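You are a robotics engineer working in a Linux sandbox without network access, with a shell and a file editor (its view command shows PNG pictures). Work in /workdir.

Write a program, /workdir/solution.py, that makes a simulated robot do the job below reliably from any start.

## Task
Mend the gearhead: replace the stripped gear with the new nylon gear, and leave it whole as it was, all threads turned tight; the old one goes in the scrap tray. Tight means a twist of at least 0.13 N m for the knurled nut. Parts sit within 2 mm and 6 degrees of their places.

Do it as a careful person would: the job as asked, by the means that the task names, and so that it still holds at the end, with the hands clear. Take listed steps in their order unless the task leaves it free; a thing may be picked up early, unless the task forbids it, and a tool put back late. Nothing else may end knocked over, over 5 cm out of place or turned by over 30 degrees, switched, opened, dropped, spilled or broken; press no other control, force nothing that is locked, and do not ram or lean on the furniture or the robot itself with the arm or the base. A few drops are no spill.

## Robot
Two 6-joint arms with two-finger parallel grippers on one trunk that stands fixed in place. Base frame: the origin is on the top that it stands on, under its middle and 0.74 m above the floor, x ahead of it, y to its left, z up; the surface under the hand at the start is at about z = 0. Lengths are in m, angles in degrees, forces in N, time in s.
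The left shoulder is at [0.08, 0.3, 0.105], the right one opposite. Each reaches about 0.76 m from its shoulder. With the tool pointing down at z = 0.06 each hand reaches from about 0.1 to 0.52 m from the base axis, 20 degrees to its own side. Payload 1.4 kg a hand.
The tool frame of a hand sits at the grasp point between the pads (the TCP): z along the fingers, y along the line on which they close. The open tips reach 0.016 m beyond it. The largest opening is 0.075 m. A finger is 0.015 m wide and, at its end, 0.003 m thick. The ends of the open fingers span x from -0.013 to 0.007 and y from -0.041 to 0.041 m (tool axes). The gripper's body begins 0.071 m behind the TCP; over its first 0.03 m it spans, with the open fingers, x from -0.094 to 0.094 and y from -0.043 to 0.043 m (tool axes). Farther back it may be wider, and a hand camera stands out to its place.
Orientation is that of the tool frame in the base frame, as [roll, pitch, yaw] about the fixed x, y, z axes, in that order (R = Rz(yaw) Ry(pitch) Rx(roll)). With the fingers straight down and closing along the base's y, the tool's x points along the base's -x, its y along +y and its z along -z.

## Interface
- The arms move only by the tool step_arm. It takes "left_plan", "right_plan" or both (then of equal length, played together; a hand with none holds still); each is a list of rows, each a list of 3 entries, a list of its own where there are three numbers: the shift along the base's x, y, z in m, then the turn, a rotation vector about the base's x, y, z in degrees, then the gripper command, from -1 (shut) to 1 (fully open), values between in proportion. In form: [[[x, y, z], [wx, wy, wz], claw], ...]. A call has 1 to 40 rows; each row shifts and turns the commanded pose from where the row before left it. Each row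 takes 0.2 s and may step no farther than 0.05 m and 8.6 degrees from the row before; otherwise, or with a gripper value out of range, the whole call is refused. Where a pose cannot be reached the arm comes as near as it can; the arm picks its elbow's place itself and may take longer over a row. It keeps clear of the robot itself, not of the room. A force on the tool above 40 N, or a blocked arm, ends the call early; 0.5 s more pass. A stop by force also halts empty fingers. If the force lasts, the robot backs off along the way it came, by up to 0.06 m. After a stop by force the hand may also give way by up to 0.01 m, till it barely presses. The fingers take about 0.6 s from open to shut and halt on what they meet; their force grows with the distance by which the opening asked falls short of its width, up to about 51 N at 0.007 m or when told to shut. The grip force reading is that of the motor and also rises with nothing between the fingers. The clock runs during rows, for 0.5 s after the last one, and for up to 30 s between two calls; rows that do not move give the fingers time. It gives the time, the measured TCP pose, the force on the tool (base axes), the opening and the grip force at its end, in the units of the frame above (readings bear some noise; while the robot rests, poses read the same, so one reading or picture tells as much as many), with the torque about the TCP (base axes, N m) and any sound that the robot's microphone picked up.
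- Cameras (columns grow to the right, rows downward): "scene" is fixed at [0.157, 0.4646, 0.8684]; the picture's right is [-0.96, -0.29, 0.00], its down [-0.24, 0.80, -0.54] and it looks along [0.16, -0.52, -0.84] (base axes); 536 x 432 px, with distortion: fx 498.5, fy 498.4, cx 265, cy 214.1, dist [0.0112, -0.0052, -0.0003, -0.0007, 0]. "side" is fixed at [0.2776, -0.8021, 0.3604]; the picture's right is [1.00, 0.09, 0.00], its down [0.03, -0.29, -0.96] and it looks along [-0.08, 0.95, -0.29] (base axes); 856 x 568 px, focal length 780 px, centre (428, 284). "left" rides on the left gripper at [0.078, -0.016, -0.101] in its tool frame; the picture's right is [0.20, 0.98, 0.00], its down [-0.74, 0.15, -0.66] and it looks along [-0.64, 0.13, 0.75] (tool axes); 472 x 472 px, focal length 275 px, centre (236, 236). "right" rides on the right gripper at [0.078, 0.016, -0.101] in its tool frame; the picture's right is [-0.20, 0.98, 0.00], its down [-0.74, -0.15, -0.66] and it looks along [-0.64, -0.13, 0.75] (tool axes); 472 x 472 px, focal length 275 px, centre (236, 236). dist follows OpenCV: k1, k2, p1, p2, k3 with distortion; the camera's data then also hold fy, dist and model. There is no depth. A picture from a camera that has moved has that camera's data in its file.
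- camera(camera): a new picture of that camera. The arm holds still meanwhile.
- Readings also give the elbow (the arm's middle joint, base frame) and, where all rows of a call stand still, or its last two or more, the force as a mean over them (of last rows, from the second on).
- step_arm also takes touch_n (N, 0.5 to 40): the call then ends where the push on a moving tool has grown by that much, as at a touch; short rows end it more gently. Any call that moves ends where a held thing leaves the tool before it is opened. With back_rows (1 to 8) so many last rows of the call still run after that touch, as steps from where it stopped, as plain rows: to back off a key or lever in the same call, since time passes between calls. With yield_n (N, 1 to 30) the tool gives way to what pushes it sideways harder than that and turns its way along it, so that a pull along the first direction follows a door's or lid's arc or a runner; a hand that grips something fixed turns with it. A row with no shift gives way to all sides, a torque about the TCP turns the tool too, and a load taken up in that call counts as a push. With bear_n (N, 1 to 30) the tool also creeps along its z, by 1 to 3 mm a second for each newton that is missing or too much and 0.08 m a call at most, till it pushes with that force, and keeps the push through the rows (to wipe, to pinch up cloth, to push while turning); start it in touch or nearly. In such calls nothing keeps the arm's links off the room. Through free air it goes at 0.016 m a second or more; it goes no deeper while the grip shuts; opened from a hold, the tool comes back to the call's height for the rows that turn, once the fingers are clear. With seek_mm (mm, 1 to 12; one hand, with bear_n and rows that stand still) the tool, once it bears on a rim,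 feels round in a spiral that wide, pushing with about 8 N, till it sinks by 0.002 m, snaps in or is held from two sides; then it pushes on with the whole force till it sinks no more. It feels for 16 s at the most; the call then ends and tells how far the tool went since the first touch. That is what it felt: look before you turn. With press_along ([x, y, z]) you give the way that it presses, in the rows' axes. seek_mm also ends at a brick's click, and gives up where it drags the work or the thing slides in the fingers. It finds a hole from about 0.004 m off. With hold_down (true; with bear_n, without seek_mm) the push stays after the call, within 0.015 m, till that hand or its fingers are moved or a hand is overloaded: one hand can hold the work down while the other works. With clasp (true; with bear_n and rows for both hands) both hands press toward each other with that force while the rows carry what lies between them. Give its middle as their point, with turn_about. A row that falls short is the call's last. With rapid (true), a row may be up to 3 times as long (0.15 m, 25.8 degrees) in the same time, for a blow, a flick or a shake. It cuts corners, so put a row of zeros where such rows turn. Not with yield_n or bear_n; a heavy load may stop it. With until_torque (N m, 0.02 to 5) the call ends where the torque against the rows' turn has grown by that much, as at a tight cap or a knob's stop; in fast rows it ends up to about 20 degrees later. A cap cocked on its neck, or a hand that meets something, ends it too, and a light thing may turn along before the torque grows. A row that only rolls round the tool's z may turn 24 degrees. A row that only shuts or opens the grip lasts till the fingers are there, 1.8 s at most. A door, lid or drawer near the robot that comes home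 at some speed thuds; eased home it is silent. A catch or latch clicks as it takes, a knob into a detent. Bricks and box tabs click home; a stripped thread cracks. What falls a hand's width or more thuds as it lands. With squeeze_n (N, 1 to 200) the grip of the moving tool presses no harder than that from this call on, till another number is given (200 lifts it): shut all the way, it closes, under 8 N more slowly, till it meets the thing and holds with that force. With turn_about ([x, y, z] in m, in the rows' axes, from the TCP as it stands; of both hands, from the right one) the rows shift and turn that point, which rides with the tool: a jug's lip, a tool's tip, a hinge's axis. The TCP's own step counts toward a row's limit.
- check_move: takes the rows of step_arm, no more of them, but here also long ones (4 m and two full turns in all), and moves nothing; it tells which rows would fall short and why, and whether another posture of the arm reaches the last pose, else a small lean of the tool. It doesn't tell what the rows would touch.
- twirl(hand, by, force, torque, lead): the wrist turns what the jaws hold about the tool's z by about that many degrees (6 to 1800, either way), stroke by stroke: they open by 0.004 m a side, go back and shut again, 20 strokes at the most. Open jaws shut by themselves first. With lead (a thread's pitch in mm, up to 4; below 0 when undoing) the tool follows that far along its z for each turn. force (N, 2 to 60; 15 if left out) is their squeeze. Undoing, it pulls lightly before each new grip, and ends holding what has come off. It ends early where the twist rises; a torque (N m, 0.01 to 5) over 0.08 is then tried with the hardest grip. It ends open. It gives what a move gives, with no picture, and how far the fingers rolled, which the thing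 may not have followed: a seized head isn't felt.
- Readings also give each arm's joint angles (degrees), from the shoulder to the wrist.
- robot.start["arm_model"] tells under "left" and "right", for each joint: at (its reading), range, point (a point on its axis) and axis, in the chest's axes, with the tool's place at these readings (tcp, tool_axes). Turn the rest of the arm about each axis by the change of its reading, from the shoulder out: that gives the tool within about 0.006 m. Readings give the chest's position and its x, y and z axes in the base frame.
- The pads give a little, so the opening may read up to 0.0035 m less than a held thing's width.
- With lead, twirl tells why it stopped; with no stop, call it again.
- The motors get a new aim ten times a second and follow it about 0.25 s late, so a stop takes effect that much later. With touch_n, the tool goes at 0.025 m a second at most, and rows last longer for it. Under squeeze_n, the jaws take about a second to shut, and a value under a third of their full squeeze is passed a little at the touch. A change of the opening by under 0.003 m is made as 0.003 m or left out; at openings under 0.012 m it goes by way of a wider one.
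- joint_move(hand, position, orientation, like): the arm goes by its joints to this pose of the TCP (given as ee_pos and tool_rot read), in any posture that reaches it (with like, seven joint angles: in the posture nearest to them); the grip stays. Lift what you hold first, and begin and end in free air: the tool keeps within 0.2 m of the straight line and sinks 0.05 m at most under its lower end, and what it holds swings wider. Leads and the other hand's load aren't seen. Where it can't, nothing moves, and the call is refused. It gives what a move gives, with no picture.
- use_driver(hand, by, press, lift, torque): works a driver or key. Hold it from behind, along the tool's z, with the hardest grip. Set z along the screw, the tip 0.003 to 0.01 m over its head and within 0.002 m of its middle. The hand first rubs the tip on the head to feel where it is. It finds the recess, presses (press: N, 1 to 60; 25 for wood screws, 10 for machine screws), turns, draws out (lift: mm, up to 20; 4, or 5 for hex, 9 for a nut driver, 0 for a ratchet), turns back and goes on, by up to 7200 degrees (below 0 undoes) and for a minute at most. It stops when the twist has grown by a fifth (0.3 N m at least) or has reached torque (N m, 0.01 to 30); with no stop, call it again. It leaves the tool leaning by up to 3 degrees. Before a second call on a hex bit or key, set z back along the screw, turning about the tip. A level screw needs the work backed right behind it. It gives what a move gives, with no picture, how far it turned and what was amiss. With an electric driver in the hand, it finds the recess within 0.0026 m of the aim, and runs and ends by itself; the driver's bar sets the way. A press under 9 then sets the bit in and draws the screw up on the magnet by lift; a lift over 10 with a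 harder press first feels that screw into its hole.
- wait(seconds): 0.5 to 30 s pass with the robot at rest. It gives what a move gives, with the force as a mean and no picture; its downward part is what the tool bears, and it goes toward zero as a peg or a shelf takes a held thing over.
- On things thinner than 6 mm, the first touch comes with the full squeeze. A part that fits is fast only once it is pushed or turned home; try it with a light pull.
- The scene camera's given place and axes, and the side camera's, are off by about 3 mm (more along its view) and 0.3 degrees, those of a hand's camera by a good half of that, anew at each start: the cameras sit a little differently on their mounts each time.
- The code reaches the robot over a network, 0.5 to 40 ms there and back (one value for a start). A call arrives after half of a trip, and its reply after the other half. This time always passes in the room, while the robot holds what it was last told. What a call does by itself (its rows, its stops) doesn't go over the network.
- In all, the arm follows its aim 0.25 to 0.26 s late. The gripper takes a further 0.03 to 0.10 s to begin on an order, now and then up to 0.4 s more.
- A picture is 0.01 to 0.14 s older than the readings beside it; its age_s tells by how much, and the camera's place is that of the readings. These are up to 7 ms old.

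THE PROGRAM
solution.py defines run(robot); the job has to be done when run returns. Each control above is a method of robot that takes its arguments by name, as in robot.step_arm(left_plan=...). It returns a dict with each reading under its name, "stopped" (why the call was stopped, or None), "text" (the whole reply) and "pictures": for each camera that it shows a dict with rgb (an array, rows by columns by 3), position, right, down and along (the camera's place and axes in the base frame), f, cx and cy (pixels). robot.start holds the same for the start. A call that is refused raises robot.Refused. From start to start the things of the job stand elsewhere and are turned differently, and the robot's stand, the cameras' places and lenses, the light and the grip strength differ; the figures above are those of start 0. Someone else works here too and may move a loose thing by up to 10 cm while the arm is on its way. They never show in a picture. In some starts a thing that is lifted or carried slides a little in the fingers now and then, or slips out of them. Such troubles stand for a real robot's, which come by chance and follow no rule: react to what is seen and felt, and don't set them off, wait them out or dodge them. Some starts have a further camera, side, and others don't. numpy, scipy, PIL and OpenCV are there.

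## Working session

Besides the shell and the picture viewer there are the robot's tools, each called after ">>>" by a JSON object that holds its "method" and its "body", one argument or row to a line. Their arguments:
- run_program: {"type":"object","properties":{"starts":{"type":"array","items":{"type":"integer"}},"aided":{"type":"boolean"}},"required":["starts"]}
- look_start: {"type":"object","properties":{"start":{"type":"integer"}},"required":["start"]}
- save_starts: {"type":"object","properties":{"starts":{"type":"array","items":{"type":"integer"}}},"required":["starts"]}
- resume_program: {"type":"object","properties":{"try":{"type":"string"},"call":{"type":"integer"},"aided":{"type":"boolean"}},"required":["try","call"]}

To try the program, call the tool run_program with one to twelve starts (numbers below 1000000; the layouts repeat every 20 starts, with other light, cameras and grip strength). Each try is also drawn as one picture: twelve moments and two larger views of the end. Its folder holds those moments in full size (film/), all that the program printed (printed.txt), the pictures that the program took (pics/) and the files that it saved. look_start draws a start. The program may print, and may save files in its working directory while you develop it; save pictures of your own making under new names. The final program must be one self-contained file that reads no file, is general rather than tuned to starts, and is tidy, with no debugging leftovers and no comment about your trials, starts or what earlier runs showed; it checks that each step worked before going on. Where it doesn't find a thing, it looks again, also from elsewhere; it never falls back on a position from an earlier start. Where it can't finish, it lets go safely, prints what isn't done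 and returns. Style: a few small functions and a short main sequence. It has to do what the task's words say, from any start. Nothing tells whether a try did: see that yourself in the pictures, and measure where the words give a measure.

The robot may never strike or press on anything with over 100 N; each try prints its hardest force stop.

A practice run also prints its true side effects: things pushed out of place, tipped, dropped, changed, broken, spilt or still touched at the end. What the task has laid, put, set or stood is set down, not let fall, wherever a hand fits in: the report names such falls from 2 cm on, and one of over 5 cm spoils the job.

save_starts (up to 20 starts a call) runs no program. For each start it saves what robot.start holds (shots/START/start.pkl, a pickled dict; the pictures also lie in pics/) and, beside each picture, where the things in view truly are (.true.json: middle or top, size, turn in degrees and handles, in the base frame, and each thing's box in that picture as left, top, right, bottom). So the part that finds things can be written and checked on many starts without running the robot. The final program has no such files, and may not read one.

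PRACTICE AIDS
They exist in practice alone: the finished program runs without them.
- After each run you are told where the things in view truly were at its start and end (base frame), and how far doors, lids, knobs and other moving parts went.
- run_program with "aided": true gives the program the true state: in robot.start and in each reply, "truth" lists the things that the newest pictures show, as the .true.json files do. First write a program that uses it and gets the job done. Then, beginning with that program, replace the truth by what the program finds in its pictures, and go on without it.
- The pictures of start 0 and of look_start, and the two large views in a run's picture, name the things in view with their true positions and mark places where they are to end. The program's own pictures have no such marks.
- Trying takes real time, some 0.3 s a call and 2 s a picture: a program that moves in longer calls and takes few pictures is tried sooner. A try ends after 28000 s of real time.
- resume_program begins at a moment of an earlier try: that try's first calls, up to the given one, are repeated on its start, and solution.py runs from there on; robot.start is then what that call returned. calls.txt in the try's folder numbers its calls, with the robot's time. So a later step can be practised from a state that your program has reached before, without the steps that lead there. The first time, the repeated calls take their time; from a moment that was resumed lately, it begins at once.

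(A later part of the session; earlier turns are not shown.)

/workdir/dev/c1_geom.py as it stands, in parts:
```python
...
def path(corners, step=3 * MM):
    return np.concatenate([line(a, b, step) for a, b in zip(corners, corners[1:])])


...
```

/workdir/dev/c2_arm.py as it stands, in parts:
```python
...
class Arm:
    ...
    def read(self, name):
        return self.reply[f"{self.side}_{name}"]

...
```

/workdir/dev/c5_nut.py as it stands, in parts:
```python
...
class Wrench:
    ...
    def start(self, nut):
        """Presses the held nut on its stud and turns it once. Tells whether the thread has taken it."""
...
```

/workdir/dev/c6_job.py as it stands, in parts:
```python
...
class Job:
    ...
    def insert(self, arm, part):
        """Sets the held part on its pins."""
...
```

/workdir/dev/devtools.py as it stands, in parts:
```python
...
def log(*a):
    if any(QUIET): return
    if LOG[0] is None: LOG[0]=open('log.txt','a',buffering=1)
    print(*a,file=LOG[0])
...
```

>>> {"method": "run_program", "body": {
  "starts": [235,236,237,238,239,240,241,242,244,250,251,254]
}}

```text
start 235: the program ran to its end; ended at 965 s after 826 calls; force stops 0; side effects: none; picture: runs/044_start235/film.png
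truly, at the start (base frame, m): gearhead cover middle [0.32, -0.03, 0.041], turned -90.0 degrees; new nylon gear middle [0.406, -0.01, 0.008], turned -64.0 degrees; output gear middle [0.32, -0.06, 0.051], turned -90.0 degrees; knurled nut middle [0.3, 0.029, 0.06], turned -90.0 degrees; knurled nut middle [0.34, 0.029, 0.06], turned -90.0 degrees; knurled nut middle [0.3, -0.089, 0.06], turned -90.0 degrees; knurled nut middle [0.339, -0.089, 0.06], turned -90.0 degrees; scrap top [0.411, 0.149, 0.004], turned -77.0 degrees; parts tray middle [0.39, -0.36, 0.01], turned -90.0 degrees; scrap tray middle [0.411, 0.149, 0.018], turned -77.0 degrees; gearhead leaflet middle [0.599, 0.1, 0.133], turned -88.0 degrees; taped stock carton middle [0.695, -0.48, 0.055], turned -94.0 degrees
truly, at the end (base frame, m): gearhead cover middle [0.32, -0.03, 0.041], turned -90.0 degrees; output gear middle [0.32, -0.06, 0.051], turned -94.0 degrees; knurled nut middle [0.301, 0.029, 0.059], turned 85.0 degrees; knurled nut middle [0.339, 0.029, 0.059], turned 92.0 degrees; knurled nut middle [0.3, -0.089, 0.059], turned 86.0 degrees; knurled nut middle [0.34, -0.089, 0.059], turned 80.0 degrees; stripped gear middle [0.409, 0.15, 0.012], turned -65.0 degrees; scrap top [0.411, 0.149, 0.004], turned -77.0 degrees; parts tray middle [0.39, -0.36, 0.01], turned -90.0 degrees; scrap tray middle [0.411, 0.149, 0.018], turned -77.0 degrees; gearhead leaflet middle [0.599, 0.1, 0.133], turned -88.0 degrees

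start 236: the program ran to its end; ended at 920 s after 780 calls; force stops 0; side effects: none; picture: runs/044_start236/film.png
truly, at the start (base frame, m): gearhead cover middle [0.27, -0.08, 0.041], turned -90.0 degrees; new nylon gear middle [0.37, -0.193, 0.008], turned 20.0 degrees; output gear middle [0.27, -0.11, 0.051], turned -90.0 degrees; knurled nut middle [0.25, -0.021, 0.06], turned -90.0 degrees; knurled nut middle [0.29, -0.021, 0.06], turned -90.0 degrees; knurled nut middle [0.25, -0.139, 0.06], turned -90.0 degrees; knurled nut middle [0.289, -0.139, 0.06], turned -90.0 degrees; scrap top [0.216, 0.151, 0.004], turned -65.0 degrees; parts tray middle [0.34, -0.41, 0.01], turned -90.0 degrees; gearhead leaflet middle [0.556, -0.156, 0.133], turned -87.0 degrees; scrap tray middle [0.216, 0.151, 0.018], turned -65.0 degrees; taped stock carton middle [0.645, -0.53, 0.055], turned -94.0 degrees
truly, at the end (base frame, m): gearhead cover middle [0.27, -0.08, 0.041], turned -90.0 degrees; brass gear middle [0.27, -0.051, 0.031], turned -90.0 degrees; new nylon gear middle [0.27, -0.079, 0.039], turned 104.0 degrees; output gear middle [0.27, -0.11, 0.051], turned -134.0 degrees; knurled nut middle [0.251, -0.021, 0.059], turned 83.0 degrees; knurled nut middle [0.29, -0.021, 0.059], turned 91.0 degrees; knurled nut middle [0.251, -0.139, 0.059], turned 89.0 degrees; knurled nut middle [0.29, -0.139, 0.059], turned 84.0 degrees; stripped gear middle [0.216, 0.151, 0.012], turned -65.0 degrees; scrap top [0.216, 0.151, 0.004], turned -65.0 degrees; parts tray middle [0.34, -0.41, 0.01], turned -90.0 degrees; scrap tray middle [0.216, 0.151, 0.018], turned -65.0 degrees; gearhead leaflet middle [0.556, -0.156, 0.133], turned -87.0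 degrees; taped stock carton middle [0.645, -0.53, 0.055], turned -94.0 degrees

start 237: the program ran to its end; ended at 946 s after 823 calls; force stops 0; side effects: none; picture: runs/044_start237/film.png
truly, at the start (base frame, m): gearhead cover middle [0.32, -0.08, 0.041], turned -90.0 degrees; new nylon gear middle [0.353, -0.293, 0.008], turned -92.0 degrees; output gear middle [0.32, -0.11, 0.051], turned -90.0 degrees; knurled nut middle [0.3, -0.021, 0.06], turned -90.0 degrees; knurled nut middle [0.34, -0.021, 0.06], turned -90.0 degrees; knurled nut middle [0.3, -0.139, 0.06], turned -90.0 degrees; knurled nut middle [0.339, -0.139, 0.06], turned -90.0 degrees; scrap top [0.351, 0.131, 0.004], turned -92.0 degrees; parts tray middle [0.39, -0.41, 0.01], turned -90.0 degrees; scrap tray middle [0.351, 0.131, 0.018], turned -92.0 degrees; gearhead leaflet middle [0.533, -0.084, 0.133], turned -91.0 degrees; taped stock carton middle [0.695, -0.53, 0.055], turned -94.0 degrees
truly, at the end (base frame, m): gearhead cover middle [0.32, -0.08, 0.041], turned -90.0 degrees; brass gear middle [0.32, -0.051, 0.031], turned -90.0 degrees; new nylon gear middle [0.32, -0.08, 0.039], turned -21.0 degrees; output gear middle [0.32, -0.11, 0.051], turned -81.0 degrees; knurled nut middle [0.301, -0.021, 0.059], turned 93.0 degrees; knurled nut middle [0.34, -0.021, 0.059], turned 92.0 degrees; knurled nut middle [0.301, -0.139, 0.059], turned 76.0 degrees; knurled nut middle [0.34, -0.139, 0.059], turned 81.0 degrees; stripped gear middle [0.352, 0.132, 0.012], turned -50.0 degrees; scrap top [0.351, 0.131, 0.004], turned -92.0 degrees; parts tray middle [0.39, -0.41, 0.01], turned -90.0 degrees; scrap tray middle [0.351, 0.131, 0.018], turned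 -92.0 degrees; gearhead leaflet middle [0.533, -0.084, 0.133], turned -91.0 degrees

start 238: the program ran to its end; ended at 932 s after 810 calls; force stops 0; side effects: none; picture: runs/044_start238/film.png
truly, at the start (base frame, m): gearhead cover middle [0.27, 0.02, 0.041], turned -90.0 degrees; new nylon gear middle [0.342, -0.024, 0.008], turned 67.0 degrees; output gear middle [0.27, -0.01, 0.051], turned -90.0 degrees; knurled nut middle [0.25, 0.079, 0.06], turned -90.0 degrees; knurled nut middle [0.29, 0.079, 0.06], turned -90.0 degrees; knurled nut middle [0.25, -0.039, 0.06], turned -90.0 degrees; knurled nut middle [0.289, -0.039, 0.06], turned -90.0 degrees; scrap top [0.222, 0.21, 0.004], turned -123.0 degrees; parts tray middle [0.34, -0.31, 0.01], turned -90.0 degrees; gearhead leaflet middle [0.541, 0.136, 0.133], turned -87.0 degrees; scrap tray middle [0.222, 0.21, 0.018], turned -123.0 degrees; taped stock carton middle [0.645, -0.43, 0.055], turned -94.0 degrees
truly, at the end (base frame, m): gearhead cover middle [0.27, 0.019, 0.041], turned -90.0 degrees; new nylon gear middle [0.27, 0.021, 0.039], turned 132.0 degrees; output gear middle [0.27, -0.01, 0.051], turned -107.0 degrees; knurled nut middle [0.251, 0.079, 0.059], turned 73.0 degrees; knurled nut middle [0.29, 0.079, 0.059], turned 91.0 degrees; knurled nut middle [0.25, -0.039, 0.059], turned 94.0 degrees; knurled nut middle [0.289, -0.039, 0.059], turned 94.0 degrees; stripped gear middle [0.223, 0.211, 0.012], turned -51.0 degrees; scrap top [0.222, 0.21, 0.004], turned -123.0 degrees; parts tray middle [0.34, -0.31, 0.01], turned -90.0 degrees; scrap tray middle [0.222, 0.21, 0.018], turned -123.0 degrees; gearhead leaflet middle [0.541, 0.136, 0.133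], turned -87.0 degrees; taped stock carton middle [0.645, -0.43, 0.055], turned -94.0 degrees
The cover has slipped from the fingers; trying again

start 239: the program ran to its end; ended at 930 s after 777 calls; force stops 0; side effects: none; picture: runs/044_start239/film.png
truly, at the start (base frame, m): gearhead cover middle [0.32, -0.08, 0.041], turned -90.0 degrees; new nylon gear middle [0.232, -0.135, 0.008], turned -122.0 degrees; output gear middle [0.32, -0.11, 0.051], turned -90.0 degrees; knurled nut middle [0.3, -0.021, 0.06], turned -90.0 degrees; knurled nut middle [0.34, -0.021, 0.06], turned -90.0 degrees; knurled nut middle [0.3, -0.139, 0.06], turned -90.0 degrees; knurled nut middle [0.339, -0.139, 0.06], turned -90.0 degrees; scrap top [0.372, 0.208, 0.004], turned -115.0 degrees; scrap tray middle [0.372, 0.208, 0.018], turned -115.0 degrees; parts tray middle [0.39, -0.41, 0.01], turned -90.0 degrees; gearhead leaflet middle [0.616, -0.069, 0.133], turned -105.0 degrees; taped stock carton middle [0.695, -0.53, 0.055], turned -94.0 degrees
truly, at the end (base frame, m): gearhead cover middle [0.32, -0.08, 0.041], turned -90.0 degrees; new nylon gear middle [0.32, -0.079, 0.039], turned -104.0 degrees; output gear middle [0.32, -0.11, 0.051], turned -97.0 degrees; knurled nut middle [0.301, -0.021, 0.059], turned 77.0 degrees; knurled nut middle [0.34, -0.021, 0.059], turned 88.0 degrees; knurled nut middle [0.3, -0.139, 0.059], turned 87.0 degrees; knurled nut middle [0.339, -0.139, 0.059], turned 88.0 degrees; stripped gear middle [0.372, 0.209, 0.012], turned -55.0 degrees; scrap top [0.372, 0.208, 0.004], turned -115.0 degrees; parts tray middle [0.39, -0.41, 0.01], turned -90.0 degrees; scrap tray middle [0.372, 0.208, 0.018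], turned -115.0 degrees; gearhead leaflet middle [0.616, -0.069, 0.133], turned -105.0 degrees

start 240: the program ran to its end; ended at 924 s after 789 calls; force stops 0; side effects: none; picture: runs/044_start240/film.png
truly, at the start (base frame, m): gearhead cover middle [0.32, -0.08, 0.041], turned -90.0 degrees; new nylon gear middle [0.258, -0.239, 0.008], turned -179.0 degrees; output gear middle [0.32, -0.11, 0.051], turned -90.0 degrees; knurled nut middle [0.3, -0.021, 0.06], turned -90.0 degrees; knurled nut middle [0.34, -0.021, 0.06], turned -90.0 degrees; knurled nut middle [0.3, -0.139, 0.06], turned -90.0 degrees; knurled nut middle [0.339, -0.139, 0.06], turned -90.0 degrees; scrap top [0.481, 0.233, 0.004], turned -128.0 degrees; scrap tray middle [0.481, 0.233, 0.018], turned -128.0 degrees; parts tray middle [0.39, -0.41, 0.01], turned -90.0 degrees; gearhead leaflet middle [0.548, -0.09, 0.133], turned -102.0 degrees; taped stock carton middle [0.695, -0.53, 0.055], turned -94.0 degrees
truly, at the end (base frame, m): gearhead cover middle [0.32, -0.08, 0.041], turned -90.0 degrees; new nylon gear middle [0.32, -0.08, 0.039], turned -104.0 degrees; output gear middle [0.32, -0.11, 0.051], turned 32.0 degrees; knurled nut middle [0.301, -0.021, 0.059], turned 91.0 degrees; knurled nut middle [0.34, -0.021, 0.059], turned 91.0 degrees; knurled nut middle [0.301, -0.139, 0.059], turned 90.0 degrees; knurled nut middle [0.34, -0.139, 0.059], turned 91.0 degrees; stripped gear middle [0.481, 0.234, 0.012], turned -80.0 degrees; scrap top [0.481, 0.233, 0.004], turned -128.0 degrees; parts tray middle [0.39, -0.41, 0.01], turned -90.0 degrees; scrap tray middle [0.481, 0.233, 0.018], turned -128.0 degrees; gearhead leaflet middle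 [0.548, -0.09, 0.133], turned -102.0 degrees

start 241: the program ran to its end; ended at 941 s after 801 calls; force stops 0; side effects: none; picture: runs/044_start241/film.png
truly, at the start (base frame, m): gearhead cover middle [0.27, -0.08, 0.041], turned -90.0 degrees; new nylon gear middle [0.372, 0.007, 0.008], turned -176.0 degrees; output gear middle [0.27, -0.11, 0.051], turned -90.0 degrees; knurled nut middle [0.25, -0.021, 0.06], turned -90.0 degrees; knurled nut middle [0.29, -0.021, 0.06], turned -90.0 degrees; knurled nut middle [0.25, -0.139, 0.06], turned -90.0 degrees; knurled nut middle [0.289, -0.139, 0.06], turned -90.0 degrees; scrap top [0.209, 0.162, 0.004], turned -56.0 degrees; parts tray middle [0.34, -0.41, 0.01], turned -90.0 degrees; scrap tray middle [0.209, 0.162, 0.018], turned -56.0 degrees; gearhead leaflet middle [0.578, -0.012, 0.133], turned -77.0 degrees; taped stock carton middle [0.645, -0.53, 0.055], turned -94.0 degrees
truly, at the end (base frame, m): gearhead cover middle [0.27, -0.08, 0.041], turned -90.0 degrees; brass gear middle [0.27, -0.051, 0.031], turned -90.0 degrees; new nylon gear middle [0.27, -0.08, 0.039], turned -131.0 degrees; output gear middle [0.27, -0.11, 0.051], turned -98.0 degrees; knurled nut middle [0.251, -0.021, 0.059], turned 89.0 degrees; knurled nut middle [0.289, -0.021, 0.059], turned 75.0 degrees; knurled nut middle [0.251, -0.139, 0.059], turned 91.0 degrees; knurled nut middle [0.29, -0.139, 0.059], turned 85.0 degrees; stripped gear middle [0.211, 0.161, 0.012], turned -60.0 degrees; scrap top [0.209, 0.162, 0.004], turned -56.0 degrees; parts tray middle [0.34, -0.41, 0.01], turned -90.0 degrees; scrap tray middle [0.209, 0.162, 0.018], turned -56.0 degrees; taped stock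 carton middle [0.645, -0.53, 0.055], turned -94.0 degrees; gearhead leaflet middle [0.578, -0.012, 0.133], turned -77.0 degrees

start 242: the program ran to its end; ended at 968 s after 827 calls; force stops 0; side effects: none; picture: runs/044_start242/film.png
truly, at the start (base frame, m): gearhead cover middle [0.32, -0.03, 0.041], turned -90.0 degrees; new nylon gear middle [0.277, -0.213, 0.008], turned 15.0 degrees; output gear middle [0.32, -0.06, 0.051], turned -90.0 degrees; knurled nut middle [0.3, 0.029, 0.06], turned -90.0 degrees; knurled nut middle [0.34, 0.029, 0.06], turned -90.0 degrees; knurled nut middle [0.3, -0.089, 0.06], turned -90.0 degrees; knurled nut middle [0.339, -0.089, 0.06], turned -90.0 degrees; scrap top [0.337, 0.3, 0.004], turned -68.0 degrees; scrap tray middle [0.337, 0.3, 0.018], turned -68.0 degrees; parts tray middle [0.39, -0.36, 0.01], turned -90.0 degrees; gearhead leaflet middle [0.627, -0.024, 0.133], turned -75.0 degrees; taped stock carton middle [0.695, -0.48, 0.055], turned -94.0 degrees
truly, at the end (base frame, m): gearhead cover middle [0.32, -0.03, 0.041], turned -90.0 degrees; new nylon gear middle [0.32, -0.029, 0.039], turned 76.0 degrees; output gear middle [0.32, -0.06, 0.051], turned -97.0 degrees; knurled nut middle [0.301, 0.029, 0.059], turned 89.0 degrees; knurled nut middle [0.339, 0.029, 0.059], turned 90.0 degrees; knurled nut middle [0.301, -0.089, 0.059], turned 136.0 degrees; knurled nut middle [0.34, -0.089, 0.059], turned 90.0 degrees; stripped gear middle [0.336, 0.299, 0.012], turned -40.0 degrees; scrap top [0.337, 0.3, 0.004], turned -68.0 degrees; scrap tray middle [0.337, 0.3, 0.018], turned -68.0 degrees; parts tray middle [0.39, -0.36, 0.01], turned -90.0 degrees

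start 244: the program ran to its end; ended at 1069 s after 1008 calls; force stops 0; side effects: none; picture: runs/044_start244/film.png
truly, at the start (base frame, m): gearhead cover middle [0.27, 0.02, 0.041], turned -90.0 degrees; new nylon gear middle [0.093, 0.002, 0.008], turned 99.0 degrees; output gear middle [0.27, -0.01, 0.051], turned -90.0 degrees; knurled nut middle [0.25, 0.079, 0.06], turned -90.0 degrees; knurled nut middle [0.29, 0.079, 0.06], turned -90.0 degrees; knurled nut middle [0.25, -0.039, 0.06], turned -90.0 degrees; knurled nut middle [0.289, -0.039, 0.06], turned -90.0 degrees; scrap top [0.38, 0.342, 0.004], turned -61.0 degrees; scrap tray middle [0.38, 0.342, 0.018], turned -61.0 degrees; parts tray middle [0.34, -0.31, 0.01], turned -90.0 degrees; taped stock carton middle [0.645, -0.43, 0.055], turned -94.0 degrees; gearhead leaflet middle [0.573, -0.016, 0.133], turned -79.0 degrees
truly, at the end (base frame, m): gearhead cover middle [0.27, 0.019, 0.041], turned -90.0 degrees; brass gear middle [0.27, 0.05, 0.031], turned -90.0 degrees; new nylon gear middle [0.27, 0.021, 0.039], turned 106.0 degrees; output gear middle [0.27, -0.01, 0.051], turned -6.0 degrees; knurled nut middle [0.251, 0.079, 0.059], turned 86.0 degrees; knurled nut middle [0.29, 0.079, 0.059], turned 91.0 degrees; knurled nut middle [0.251, -0.039, 0.059], turned 90.0 degrees; knurled nut middle [0.29, -0.039, 0.059], turned 92.0 degrees; stripped gear middle [0.379, 0.343, 0.012], turned -15.0 degrees; scrap top [0.38, 0.342, 0.004], turned -61.0 degrees; parts tray middle [0.34, -0.31, 0.01], turned -90.0 degrees; scrap tray middle [0.38, 0.342, 0.018], turned -61.0 degrees; taped stock carton middle [0.645, -0.43, 0.055], turned -94.0 degrees; gearhead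 leaflet middle [0.573, -0.016, 0.133], turned -79.0 degrees
The output gear has slipped from the fingers; trying again

start 250: the program ran to its end; ended at 956 s after 815 calls; force stops 0; side effects: none; picture: runs/044_start250/film.png
truly, at the start (base frame, m): gearhead cover middle [0.27, 0.02, 0.041], turned -90.0 degrees; new nylon gear middle [0.106, -0.013, 0.008], turned -119.0 degrees; output gear middle [0.27, -0.01, 0.051], turned -90.0 degrees; knurled nut middle [0.25, 0.079, 0.06], turned -90.0 degrees; knurled nut middle [0.29, 0.079, 0.06], turned -90.0 degrees; knurled nut middle [0.25, -0.039, 0.06], turned -90.0 degrees; knurled nut middle [0.289, -0.039, 0.06], turned -90.0 degrees; scrap top [0.248, 0.26, 0.004], turned -101.0 degrees; parts tray middle [0.34, -0.31, 0.01], turned -90.0 degrees; scrap tray middle [0.248, 0.26, 0.018], turned -101.0 degrees; gearhead leaflet middle [0.531, 0.13, 0.133], turned -86.0 degrees; taped stock carton middle [0.645, -0.43, 0.055], turned -94.0 degrees
truly, at the end (base frame, m): gearhead cover middle [0.27, 0.02, 0.041], turned -90.0 degrees; new nylon gear middle [0.27, 0.021, 0.039], turned -104.0 degrees; output gear middle [0.27, -0.01, 0.051], turned -97.0 degrees; knurled nut middle [0.25, 0.079, 0.059], turned 91.0 degrees; knurled nut middle [0.29, 0.079, 0.059], turned 97.0 degrees; knurled nut middle [0.251, -0.039, 0.059], turned 88.0 degrees; knurled nut middle [0.29, -0.039, 0.059], turned 93.0 degrees; stripped gear middle [0.247, 0.263, 0.012], turned -30.0 degrees; scrap top [0.248, 0.26, 0.004], turned -101.0 degrees; scrap tray middle [0.248, 0.26, 0.018], turned -101.0 degrees; parts tray middle [0.34, -0.31, 0.01], turned -90.0 degrees; gearhead leaflet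 middle [0.531, 0.13, 0.133], turned -86.0 degrees; taped stock carton middle [0.645, -0.43, 0.055], turned -94.0 degrees

start 251: the program ran to its end; ended at 942 s after 803 calls; force stops 0; side effects: none; picture: runs/044_start251/film.png
truly, at the start (base frame, m): gearhead cover middle [0.22, -0.13, 0.041], turned -90.0 degrees; new nylon gear middle [0.237, -0.266, 0.008], turned 138.0 degrees; output gear middle [0.22, -0.16, 0.051], turned -90.0 degrees; knurled nut middle [0.2, -0.071, 0.06], turned -90.0 degrees; knurled nut middle [0.24, -0.071, 0.06], turned -90.0 degrees; knurled nut middle [0.2, -0.189, 0.06], turned -90.0 degrees; knurled nut middle [0.239, -0.189, 0.06], turned -90.0 degrees; scrap top [0.278, 0.099, 0.004], turned -105.0 degrees; gearhead leaflet middle [0.532, -0.149, 0.133], turned -100.0 degrees; parts tray middle [0.29, -0.46, 0.01], turned -90.0 degrees; scrap tray middle [0.278, 0.099, 0.018], turned -105.0 degrees; taped stock carton middle [0.595, -0.58, 0.055], turned -94.0 degrees
truly, at the end (base frame, m): gearhead cover middle [0.22, -0.13, 0.041], turned -90.0 degrees; brass gear middle [0.22, -0.101, 0.031], turned -90.0 degrees; new nylon gear middle [0.22, -0.129, 0.039], turned -145.0 degrees; output gear middle [0.22, -0.16, 0.051], turned -92.0 degrees; knurled nut middle [0.201, -0.071, 0.059], turned 84.0 degrees; knurled nut middle [0.239, -0.071, 0.059], turned 132.0 degrees; knurled nut middle [0.201, -0.189, 0.059], turned 70.0 degrees; knurled nut middle [0.24, -0.189, 0.059], turned 75.0 degrees; stripped gear middle [0.281, 0.103, 0.012], turned -60.0 degrees; scrap top [0.278, 0.099, 0.004], turned -105.0 degrees; parts tray middle [0.29, -0.46, 0.01], turned -90.0 degrees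; scrap tray middle [0.278, 0.099, 0.018], turned -105.0 degrees; gearhead leaflet middle [0.532, -0.149, 0.133], turned -100.0 degrees; taped stock carton middle [0.595, -0.58, 0.055], turned -94.0 degrees

start 254: the program ran to its end; ended at 933 s after 787 calls; force stops 0; side effects: none; picture: runs/044_start254/film.png
truly, at the start (base frame, m): gearhead cover middle [0.27, -0.13, 0.041], turned -90.0 degrees; new nylon gear middle [0.17, -0.179, 0.008], turned -168.0 degrees; output gear middle [0.27, -0.16, 0.051], turned -90.0 degrees; knurled nut middle [0.25, -0.071, 0.06], turned -90.0 degrees; knurled nut middle [0.29, -0.071, 0.06], turned -90.0 degrees; knurled nut middle [0.25, -0.189, 0.06], turned -90.0 degrees; knurled nut middle [0.289, -0.189, 0.06], turned -90.0 degrees; scrap top [0.287, 0.218, 0.004], turned -115.0 degrees; scrap tray middle [0.287, 0.218, 0.018], turned -115.0 degrees; gearhead leaflet middle [0.532, -0.102, 0.133], turned -104.0 degrees; parts tray middle [0.34, -0.46, 0.01], turned -90.0 degrees; taped stock carton middle [0.645, -0.58, 0.055], turned -94.0 degrees
truly, at the end (base frame, m): gearhead cover middle [0.27, -0.13, 0.041], turned -90.0 degrees; new nylon gear middle [0.27, -0.13, 0.039], turned -174.0 degrees; output gear middle [0.27, -0.16, 0.051], turned -67.0 degrees; knurled nut middle [0.251, -0.071, 0.059], turned -170.0 degrees; knurled nut middle [0.29, -0.071, 0.059], turned 150.0 degrees; knurled nut middle [0.251, -0.189, 0.059], turned 95.0 degrees; knurled nut middle [0.29, -0.189, 0.059], turned 91.0 degrees; stripped gear middle [0.287, 0.219, 0.012], turned -29.0 degrees; scrap top [0.287, 0.218, 0.004], turned -115.0 degrees; scrap tray middle [0.287, 0.218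, 0.018], turned -115.0 degrees; parts tray middle [0.34, -0.46, 0.01], turned -90.0 degrees; gearhead leaflet middle [0.537, -0.102, 0.133], turned -103.0 degrees
```

```bash
cd /workdir; ls runs/044_start254 runs/044_start254/film; ls runs/044_start254/pics | wc -l; cat dev/ends.py; cat dev/tw3.py | head -50; grep -h 'truth' runs/02[1-9]_*/log.txt 2>/dev/null | grep -o 'knurled nut \[[0-9-]*, [0-9-]*, 59\] t0 y[0-9-]*' | wc -l
```

```text
runs/044_start254:
calls.txt
film
film.png
pics
printed.txt
solution.py

runs/044_start254/film:
00_0s.png
01_36s.png
02_66s.png
03_114s.png
04_163s.png
05_230s.png
06_289s.png
07_405s.png
08_554s.png
09_722s.png
10_801s.png
11_933s.png
194
"""ends.py RUNPREFIX : last film frame and the last hand picture of each try"""
import sys,glob,cv2,numpy as np,re
ims=[]
for r in sys.argv[1:]:
    f=sorted(glob.glob(f'runs/{r}/film/*.png'))
    p=sorted(glob.glob(f'runs/{r}/pics/*.png'),key=lambda s:int(re.findall(r'/(\d+)_',s)[-1]))
    row=[cv2.resize(cv2.imread(x),(400,330)) for x in (f[-2],f[-1],p[-1],p[-3])]
    im=np.hstack(row); cv2.putText(im,r,(5,20),0,.7,(0,255,255),2); ims.append(im)
cv2.imwrite('pics/ends.png',np.vstack(ims))
import sys,devtools,numpy as np
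tr=devtools.load(sys.argv[1]); last=None; out=[]
for i,(n,kw,r) in enumerate(tr):
    if not r.get('truth') or n!='step_arm' or i<int(sys.argv[2]): continue
    side='left' if 'left_plan' in kw else 'right'; p=np.array(r[side+'_ee_pos'])
    nuts=[t for t in r['truth'] if t['name'].endswith('nut')]
    if not nuts: continue
    t=min(nuts,key=lambda t:np.linalg.norm(np.array(t['centre'])[:2]-p[:2]))
    w=round(sum(x[1][2] for x in kw[side+'_plan']))
    if np.linalg.norm(np.array(t['centre'])[:2]-p[:2])<.015 and (t['yaw'],t['centre'][2])!=last: out.append('%d:w%d y%d z%d'%(i,w,t['yaw'],t['centre'][2]*1000)); last=(t['yaw'],t['centre'][2])
print(' | '.join(out)[:int(sys.argv[3])])
675
```

View /workdir/runs/044_start235/film.png

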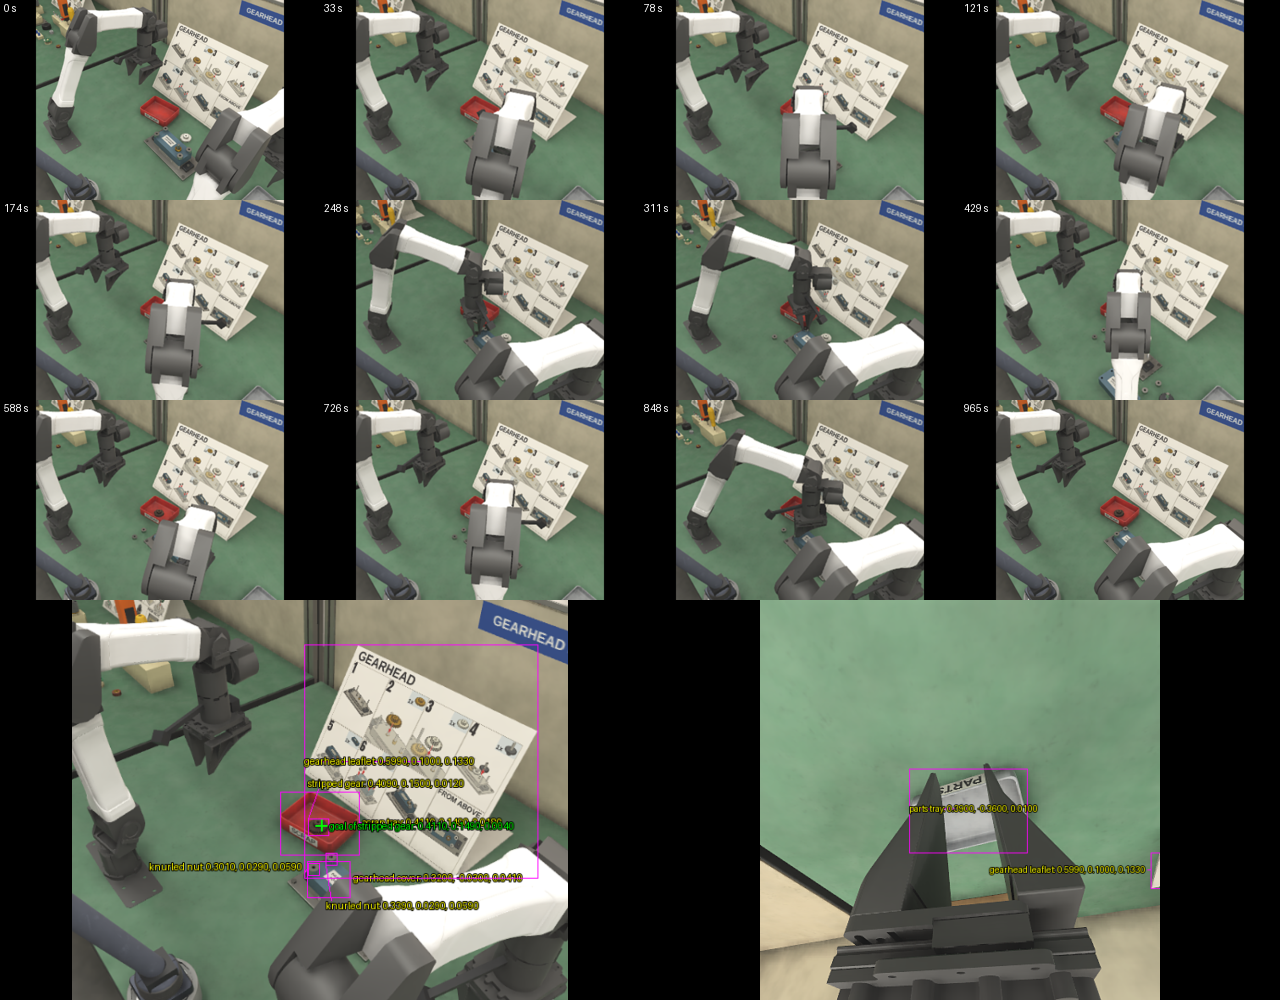

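```bash
cd /workdir; python3 - <<'EOF'
import glob,re,cv2,numpy as np
p=sorted(glob.glob('runs/044_start235/pics/*_right.png'),key=lambda s:int(re.findall(r'/(\d+)_',s)[-1]))
print(len(p),[re.findall(r'/(\d+)_',s)[-1] for s in p])
sel=p[52:76]
ims=[cv2.putText(cv2.resize(cv2.imread(x)[:360,56:416],(260,260)),x.split('/')[-1][:3],(5,20),0,.7,(0,255,255),2) for x in sel]
cv2.imwrite('pics/s235.png',np.vstack([np.hstack(ims[i:i+6]) for i in range(0,24,6)]))
EOF
python3 - <<'EOF'
import glob,re,sys
sys.path.insert(0,'/workdir/dev')
import devtools,numpy as np,os
for f in sorted(glob.glob('/workdir/runs/0[123]*/log.txt')):
    t=open(f).read()
    tight=re.findall(r'# tight ([\d.]+) ([\d.-]+)',t)
    if len(tight)<4 or 'truth' not in t: continue
    ys=[]
    for m in re.finditer(r'# tight',t):
        y=re.findall(r'knurled nut \[\d+, [\d-]+, (\d+)\] t0 y([\d-]+)',t[:m.start()])
        ys.append(y[-1] if y else None)
    print(f.split('/')[-2],[(a,b,y) for (a,b),y in zip(tight,ys)])
EOF
```

```text
62 ['000', '007', '028', '031', '035', '038', '040', '088', '092', '105', '107', '152', '156', '294', '296', '303', '307', '319', '321', '328', '332', '344', '346', '353', '357', '406', '409', '417', '420', '424', '429', '434', '457', '462', '465', '472', '475', '479', '483', '489', '504', '509', '512', '518', '521', '525', '531', '536', '563', '568', '572', '578', '581', '585', '590', '595', '648', '651', '658', '661', '665', '669']
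013_start20 [('2067.9', '2.29', ('59', '-65')), ('1936.92', '2.16', ('59', '85')), ('1921.63', '2.26', ('59', '90')), ('1920.51', '2.22', ('59', '88'))]
013_start24 [('2056.01', '2.57', ('59', '-34')), ('1914.23', '2.12', ('59', '80')), ('1925.57', '2.17', ('59', '78')), ('1923.04', '2.29', ('59', '86'))]
014_start35 [('1916.89', '2.19', ('59', '90')), ('1919.77', '2.44', ('59', '86')), ('1920.0', '2.34', ('59', '87')), ('1919.47', '2.51', ('59', '95'))]
014_start41 [('1920.0', '2.1', ('59', '87')), ('1911.18', '2.12', ('59', '87')), ('1929.58', '2.52', ('59', '90')), ('1925.43', '2.33', ('59', '93'))]
014_start44 [('1920.48', '2.21', ('59', '94')), ('1920.0', '2.49', ('59', '94')), ('1918.67', '2.61', ('59', '87')), ('1915.73', '2.48', ('59', '95'))]
014_start45 [('1911.53', '2.19', ('59', '91')), ('1919.28', '2.22', ('59', '93')), ('1914.37', '2.36', ('59', '92')), ('1915.82', '2.11', ('59', '92'))]
014_start47 [('1919.98', '2.39', ('59', '77')), ('1912.29', '2.66', ('59', '86')), ('1917.97', '2.12', ('59', '94')), ('1920.0', '2.31', ('59', '89'))]
014_start50 [('1925.37', '2.18', ('59', '91')), ('1919.84', '2.1', ('59', '91')), ('1919.8', '2.69', ('59', '90')), ('1917.83', '2.34', ('59', '89'))]
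014_start58 [('1922.89', '2.36', ('59', '90')), ('1915.68', '2.27', ('59', '93')), ('1911.78', '2.16', ('59', '90')), ('1918.52', '2.17', ('59', '88'))]
018_start110 [('1929.41', '2.19', ('59', '86')), ('1920.0', '2.73', ('59', '67')), ('1914.31', '2.7', ('59', '95')), ('1916.69', '2.4', ('59', '91'))]
018_start112 [('1919.71', '2.51', ('59', '86')), ('1920.85', '2.59', ('59', '82')), ('1913.5', '2.55', ('59', '90')), ('1919.64', '2.16', ('59', '90'))]
018_start115 [('1911.08', '2.12', ('59', '95')), ('1912.32', '2.16', ('59', '90')), ('1912.13', '2.13', ('59', '92')), ('1921.63', '2.25', ('59', '88'))]
018_start118 [('1928.14', '2.48', ('59', '87')), ('1925.09', '2.29', ('59', '85')), ('1910.24', '2.37', ('59', '91')), ('1916.31', '2.19', ('59', '91'))]
018_start119 [('1909.19', '2.19', ('59', '90')), ('1928.38', '1.92', ('59', '3')), ('1914.41', '2.4', ('59', '97')), ('1916.3', '2.38', ('59', '92'))]
018_start124 [('1928.47', '2.0', ('59', '86')), ('1916.41', '2.17', ('59', '93')), ('1913.45', '2.23', ('59', '94')), ('1920.0', '2.41', ('59', '93'))]
018_start127 [('1922.66', '2.56', ('59', '74')), ('1937.08', '2.19', ('59', '85')), ('1920.16', '2.51', ('59', '95')), ('1925.08', '2.56', ('59', '85'))]
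018_start131 [('1930.24', '2.12', ('59', '66')), ('1932.12', '2.25', ('59', '88')), ('1910.36', '2.63', ('59', '89')), ('1929.98', '2.46', ('59', '82'))]
018_start146 [('1914.94', '2.11', ('59', '90')), ('1930.96', '2.37', ('59', '93')), ('1915.6', '2.32', ('59', '76')), ('1925.43', '2.49', ('59', '89'))]
018_start57 [('1917.43', '2.67', ('59', '81')), ('1918.01', '2.64', ('59', '82')), ('1920.63', '2.43', ('59', '91')), ('1917.75', '2.47', ('59', '91'))]
021_start100 [('1915.2', '2.23', ('59', '91')), ('1911.71', '2.21', ('59', '89')), ('1919.49', '2.59', ('59', '94')), ('1910.91', '2.16', ('59', '89'))]
021_start101 [('1913.5', '2.24', ('59', '92')), ('1921.63', '2.28', ('59', '106')), ('1903.83', '2.21', ('59', '95')), ('1922.17', '2.12', ('59', '90'))]
021_start102 [('1916.6', '2.5', ('59', '86')), ('1913.88', '2.18', ('59', '88')), ('1916.61', '2.12', ('59', '90')), ('1920.0', '2.4', ('59', '92'))]
021_start103 [('1912.85', '2.29', ('59', '94')), ('1930.03', '1.97', ('59', '94')), ('1907.33', '2.31', ('59', '90')), ('1923.42', '2.66', ('59', '92'))]
021_start104 [('1922.26', '2.5', ('59', '93')), ('1918.97', '2.22', ('59', '93')), ('1918.57', '2.3', ('59', '113')), ('1920.0', '2.4', ('59', '88'))]
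021_start105 [('1915.83', '2.36', ('59', '78')), ('1906.18', '2.13', ('59', '89')), ('1912.49', '2.32', ('59', '128')), ('1918.39', '2.38', ('59', '88'))]
021_start108 [('1921.92', '2.53', ('59', '83')), ('1920.09', '2.2', ('59', '10')), ('1918.54', '2.3', ('59', '93')), ('1934.17', '2.58', ('59', '73'))]
021_start129 [('1909.11', '2.11', ('59', '91')), ('1920.4', '2.75', ('59', '72')), ('1920.53', '2.25', ('59', '90')), ('1918.12', '2.22', ('59', '90'))]
022_start111 [('1927.26', '2.1', ('59', '74')), ('1940.14', '2.23', ('59', '83')), ('1909.95', '2.21', ('59', '113')), ('1916.72', '2.38', ('59', '74'))]
022_start113 [('1907.8', '2.18', ('59', '95')), ('1909.71', '2.34', ('59', '86')), ('1917.52', '2.31', ('59', '94')), ('1916.59', '2.18', ('59', '92'))]
022_start116 [('1915.93', '2.3', ('59', '87')), ('2123.43', '2.11', ('59', '87')), ('1914.98', '2.33', ('59', '103')), ('1926.3', '2.37', ('59', '88'))]
022_start120 [('1915.95', '2.13', ('59', '88')), ('1920.0', '2.43', ('59', '77')), ('1916.67', '2.25', ('59', '98')), ('1920.0', '2.4', ('59', '-31'))]
022_start121 [('1913.47', '2.55', ('59', '91')), ('1917.41', '2.22', ('59', '91')), ('1926.86', '2.07', ('59', '122')), ('1916.0', '2.39', ('59', '104'))]
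022_start122 [('1916.88', '2.58', ('59', '148')), ('1915.21', '2.16', ('59', '88')), ('1914.6', '2.13', ('59', '91')), ('1921.01', '2.42', ('59', '94'))]
022_start123 [('1926.39', '2.21', ('59', '77')), ('1923.0', '2.24', ('59', '81')), ('1915.08', '2.45', ('59', '86')), ('1920.0', '2.35', ('59', '71'))]
022_start125 [('1926.32', '2.11', ('59', '90')), ('1928.54', '2.6', ('59', '86')), ('1912.56', '2.14', ('59', '93')), ('1921.48', '2.58', ('59', '86'))]
022_start126 [('1917.57', '2.12', ('59', '90')), ('1914.55', '2.39', ('59', '87')), ('1927.18', '2.39', ('59', '92')), ('1922.37', '2.35', ('59', '91'))]
023_start130 [('1927.65', '2.51', ('59', '27')), ('1917.76', '2.11', ('59', '67')), ('1914.03', '2.47', ('59', '95')), ('1919.21', '2.68', ('59', '91'))]
023_start132 [('1917.77', '2.17', ('59', '90')), ('1928.81', '2.28', ('59', '79')), ('1933.76', '2.59', ('59', '130')), ('1920.9', '2.52', ('59', '130'))]
023_start133 [('1913.49', '2.25', ('59', '86')), ('1931.92', '2.26', ('59', '84')), ('1917.11', '2.59', ('59', '94')), ('1920.79', '2.58', ('59', '87'))]
023_start134 [('1935.06', '2.21', ('59', '87')), ('1910.9', '2.15', ('59', '86')), ('1916.17', '2.13', ('59', '43')), ('1915.72', '2.41', ('59', '97'))]
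023_start136 [('1919.92', '2.57', ('59', '88')), ('1916.32', '2.6', ('59', '89')), ('1919.77', '2.48', ('59', '101')), ('1921.01', '2.39', ('59', '101'))]
023_start137 [('1918.02', '2.33', ('59', '45')), ('1913.64', '2.33', ('59', '82')), ('1911.41', '2.59', ('59', '76')), ('1915.85', '2.3', ('59', '94'))]
023_start141 [('1916.26', '2.2', ('59', '91')), ('1918.52', '2.31', ('59', '91')), ('1927.62', '1.93', ('59', '90')), ('1920.0', '2.18', ('59', '89'))]
023_start142 [('1912.83', '2.24', ('59', '95')), ('1913.89', '2.14', ('59', '95')), ('1917.59', '2.15', ('59', '117')), ('1914.59', '2.24', ('59', '92'))]
027_start143 [('1916.74', '2.14', ('59', '90')), ('1928.7', '1.82', ('59', '92')), ('1904.74', '2.11', ('59', '96')), ('1913.42', '2.2', ('59', '75'))]
027_start145 [('1931.61', '1.95', ('59', '115')), ('1925.59', '2.39', ('59', '88')), ('1919.04', '2.25', ('59', '91')), ('1916.0', '2.15', ('59', '91'))]
027_start149 [('1915.61', '2.33', ('59', '86')), ('1938.33', '2.27', ('59', '84')), ('1958.86', '2.1', ('59', '51')), ('1917.78', '2.13', ('59', '89'))]
027_start150 [('1916.26', '2.12', ('59', '99')), ('1929.09', '2.35', ('59', '82')), ('1914.43', '2.22', ('59', '91')), ('1921.45', '2.3', ('59', '85'))]
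027_start151 [('1940.99', '2.11', ('59', '59')), ('1926.04', '2.11', ('59', '80')), ('1907.11', '2.31', ('59', '92')), ('1914.62', '2.29', ('59', '92'))]
027_start152 [('1919.82', '2.22', ('59', '90')), ('1919.42', '2.65', ('59', '83')), ('1917.07', '2.71', ('59', '90')), ('1917.49', '2.58', ('59', '83'))]
027_start153 [('1908.27', '2.45', ('59', '90')), ('1924.43', '2.43', ('59', '90')), ('1913.62', '2.46', ('59', '96')), ('1915.75', '2.43', ('59', '121'))]
027_start154 [('1913.89', '2.53', ('59', '89')), ('1911.59', '2.13', ('59', '89')), ('1910.79', '2.29', ('59', '77')), ('1913.3', '2.19', ('59', '103'))]
031_start156 [('1918.72', '2.43', ('59', '83')), ('1919.04', '2.17', ('59', '115')), ('1918.94', '2.14', ('59', '98')), ('1922.42', '2.28', ('59', '90'))]
031_start157 [('1914.71', '2.5', ('59', '88')), ('1916.78', '2.18', ('59', '88')), ('1918.88', '2.28', ('59', '94')), ('1915.57', '2.27', ('59', '71'))]
031_start158 [('1918.74', '2.27', ('59', '96')), ('1924.55', '2.14', ('59', '96')), ('1910.42', '2.11', ('59', '94')), ('1915.33', '2.28', ('59', '85'))]
031_start160 [('1909.83', '2.12', ('59', '-178')), ('1931.16', '2.19', ('59', '-178')), ('1923.15', '2.52', ('59', '89')), ('1917.55', '2.54', ('59', '91'))]
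031_start161 [('1935.81', '1.97', ('59', '95')), ('1923.33', '2.37', ('59', '-107')), ('1919.33', '2.53', ('59', '102')), ('1922.93', '2.35', ('59', '91'))]
031_start162 [('1911.35', '2.6', ('59', '100')), ('1914.95', '2.2', ('59', '89')), ('1919.12', '2.13', ('59', '88')), ('1924.38', '2.44', ('59', '84'))]
031_start163 [('1915.82', '2.31', ('59', '90')), ('1941.57', '2.26', ('59', '85')), ('1916.91', '2.51', ('59', '112')), ('1918.26', '2.34', ('59', '72'))]
031_start165 [('1927.56', '2.4', ('59', '90')), ('1924.83', '2.3', ('59', '89')), ('1912.27', '2.42', ('59', '96')), ('1914.94', '2.42', ('59', '87'))]
031_start166 [('1928.38', '2.14', ('59', '101')), ('1911.5', '2.26', ('59', '89')), ('1917.76', '2.39', ('59', '166')), ('1920.26', '2.17', ('59', '89'))]
031_start167 [('1915.89', '2.43', ('59', '87')), ('1915.45', '2.66', ('59', '84')), ('1919.92', '2.21', ('59', '92')), ('1923.14', '2.56', ('59', '87'))]Traceback (most recent call last):
  File "<stdin>", line 6, in <module>
    return _nx.concatenate(arrs, 1, dtype=dtype, casting=casting)
           ~~~~~~~~~~~~~~~^^^^^^^^^^^^^^^^^^^^^^^^^^^^^^^^^^^^^^^
ValueError: need at least one array to concatenate
```

```bash
cd /workdir; python3 - <<'EOF'
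import glob,re,cv2,numpy as np
p=sorted(glob.glob('runs/044_start235/pics/*_right.png'),key=lambda s:int(re.findall(r'/(\d+)_',s)[-1]))
sel=[x for x in p if 400<int(re.findall(r'/(\d+)_',x)[-1])<530]
ims=[cv2.putText(cv2.resize(cv2.imread(x)[:360,56:416],(260,260)),x.split('/')[-1][:3],(5,20),0,.7,(0,255,255),2) for x in sel]
ims+= [ims[0]*0]*(24-len(ims))
cv2.imwrite('pics/s235.png',np.vstack([np.hstack(ims[i:i+6]) for i in range(0,24,6)]))
EOF
python3 - <<'EOF'
import re
for run in '031_start160 031_start161 031_start166 023_start132 022_start122 018_start119'.split():
    t=open('/workdir/runs/%s/log.txt'%run).read()
    for m in re.finditer(r'# tight ([\d.]+) ([\d.-]+)',t):
        seg=t[:m.start()]; seg=seg[seg.rindex('====='):]
        y=re.findall(r'knurled nut \[\d+, [\d-]+, (\d+)\] t0 y([\d-]+)',seg)
        print(run,m.group(1),m.group(2),' '.join('%s:%s'%v for v in y[-16:]))
EOF
```

```text
031_start160 1909.83 2.12 60:64 60:44 60:25 60:4 60:-15 60:-35 60:-55 60:-75 60:-95 60:-115 60:-128 60:-128 60:-147 59:-166 59:-175 59:-178
031_start160 1931.16 2.19 60:-124 60:-144 60:-165 60:175 60:155 60:142 60:142 60:123 59:-178 59:104 59:-178 59:94 59:94 59:-178 59:92 59:-178
031_start160 1923.15 2.52 60:-48 60:-68 60:-89 60:-109 60:-128 60:-148 60:-168 60:172 60:151 60:138 60:119 59:102 59:100 59:95 59:91 59:89
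031_start160 1917.55 2.54 60:-81 60:-101 60:-121 60:-141 60:-161 60:180 60:160 60:148 60:128 59:109 59:89 59:95 59:-178 59:91 59:92 59:91
031_start161 1935.81 1.97 60:-29 60:-49 60:-70 60:-89 60:-110 60:-130 60:-150 60:-170 60:170 60:157 60:157 60:138 59:119 59:104 59:103 59:95
031_start161 1923.33 2.37 60:59 60:40 60:19 60:-1 60:-21 60:-41 60:-54 60:-72 59:-91 59:-97 59:-104 59:95 59:-107 59:95 59:-107 59:-107
031_start161 1919.33 2.53 60:-28 60:-48 60:-68 60:-88 60:-107 60:-127 60:-147 60:-167 60:174 60:161 60:161 60:141 59:122 59:104 59:102 59:102
031_start161 1922.93 2.35 60:-77 60:-96 60:-116 60:-136 60:-156 60:-176 60:164 60:153 60:152 60:133 59:113 59:-107 59:95 59:91 59:95 59:91
031_start166 1928.38 2.14 60:-32 60:-53 60:-73 60:-94 60:-113 60:-134 60:-154 60:-175 60:165 60:153 60:153 60:134 59:116 59:106 59:104 59:101
031_start166 1911.5 2.26 60:-66 60:-86 60:-106 60:-126 60:-146 60:-166 60:173 60:153 60:141 60:141 60:122 59:103 59:93 59:89 59:89 59:89
031_start166 1917.76 2.39 60:54 60:34 60:14 60:-6 60:-25 60:-45 60:-65 60:-85 60:-105 60:-125 60:-136 60:-137 60:-156 59:-175 59:169 59:166
031_start166 1920.26 2.17 60:1 60:-19 60:-39 60:-51 60:-51 60:-70 59:166 59:-89 59:-106 59:101 59:-112 59:89 59:101 59:89 59:101 59:89
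023_start132 1917.77 2.17 60:-22 60:-41 60:-61 60:-81 60:-100 60:-120 60:-140 60:-160 60:-180 60:160 60:148 60:148 60:129 59:109 59:94 59:90
023_start132 1928.81 2.28 60:-117 60:-137 60:-158 60:-177 60:162 60:148 60:148 60:129 60:109 59:90 59:90 59:82 59:90 59:79 59:79 59:79
023_start132 1933.76 2.59 60:18 60:-2 60:-23 60:-43 60:-63 60:-83 60:-103 60:-124 60:-144 60:-164 60:-176 60:165 59:146 59:136 59:133 59:130
023_start132 1920.9 2.52 60:-80 60:-100 60:-120 60:-140 60:-159 60:-179 60:161 60:149 60:130 59:110 59:90 59:94 59:130 59:79 59:88 59:130
022_start122 1916.88 2.58 60:36 60:16 60:-3 60:-23 60:-43 60:-63 60:-83 60:-103 60:-122 60:-142 60:-154 60:-154 60:-174 59:167 59:153 59:148
022_start122 1915.21 2.16 60:-25 60:-45 60:-65 60:-85 60:-105 60:-125 60:-144 60:-164 60:176 60:156 60:144 60:125 59:148 59:105 59:88 59:88
022_start122 1914.6 2.13 60:16 60:-2 60:-22 60:-42 60:-62 60:-82 60:-102 60:-122 60:-142 60:-162 60:178 60:158 60:146 60:127 59:108 59:91
022_start122 1921.01 2.42 60:-52 60:-72 60:-92 60:-112 60:-132 60:-152 60:-172 60:168 60:155 60:135 59:116 59:91 59:100 59:94 59:94 59:94
018_start119 1909.19 2.19 60:-29 60:-49 60:-69 60:-89 60:-109 60:-129 60:-148 60:-168 60:172 60:152 60:140 60:120 59:101 59:90 59:90 59:90
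018_start119 1928.38 1.92 60:-150 60:-170 60:169 60:149 60:129 60:109 60:89 60:68 60:56 60:37 59:18 59:10 59:7 59:3 59:3 59:3
018_start119 1914.41 2.4 60:-18 60:-38 60:-57 60:-77 60:-97 60:-117 60:-137 60:-157 60:-177 60:163 60:151 60:151 60:131 59:113 59:100 59:97
018_start119 1916.3 2.38 60:149 60:149 60:129 59:110 59:90 59:97 59:96 59:3 59:90 59:97 59:3 59:92 59:90 59:97 59:3 59:92
```

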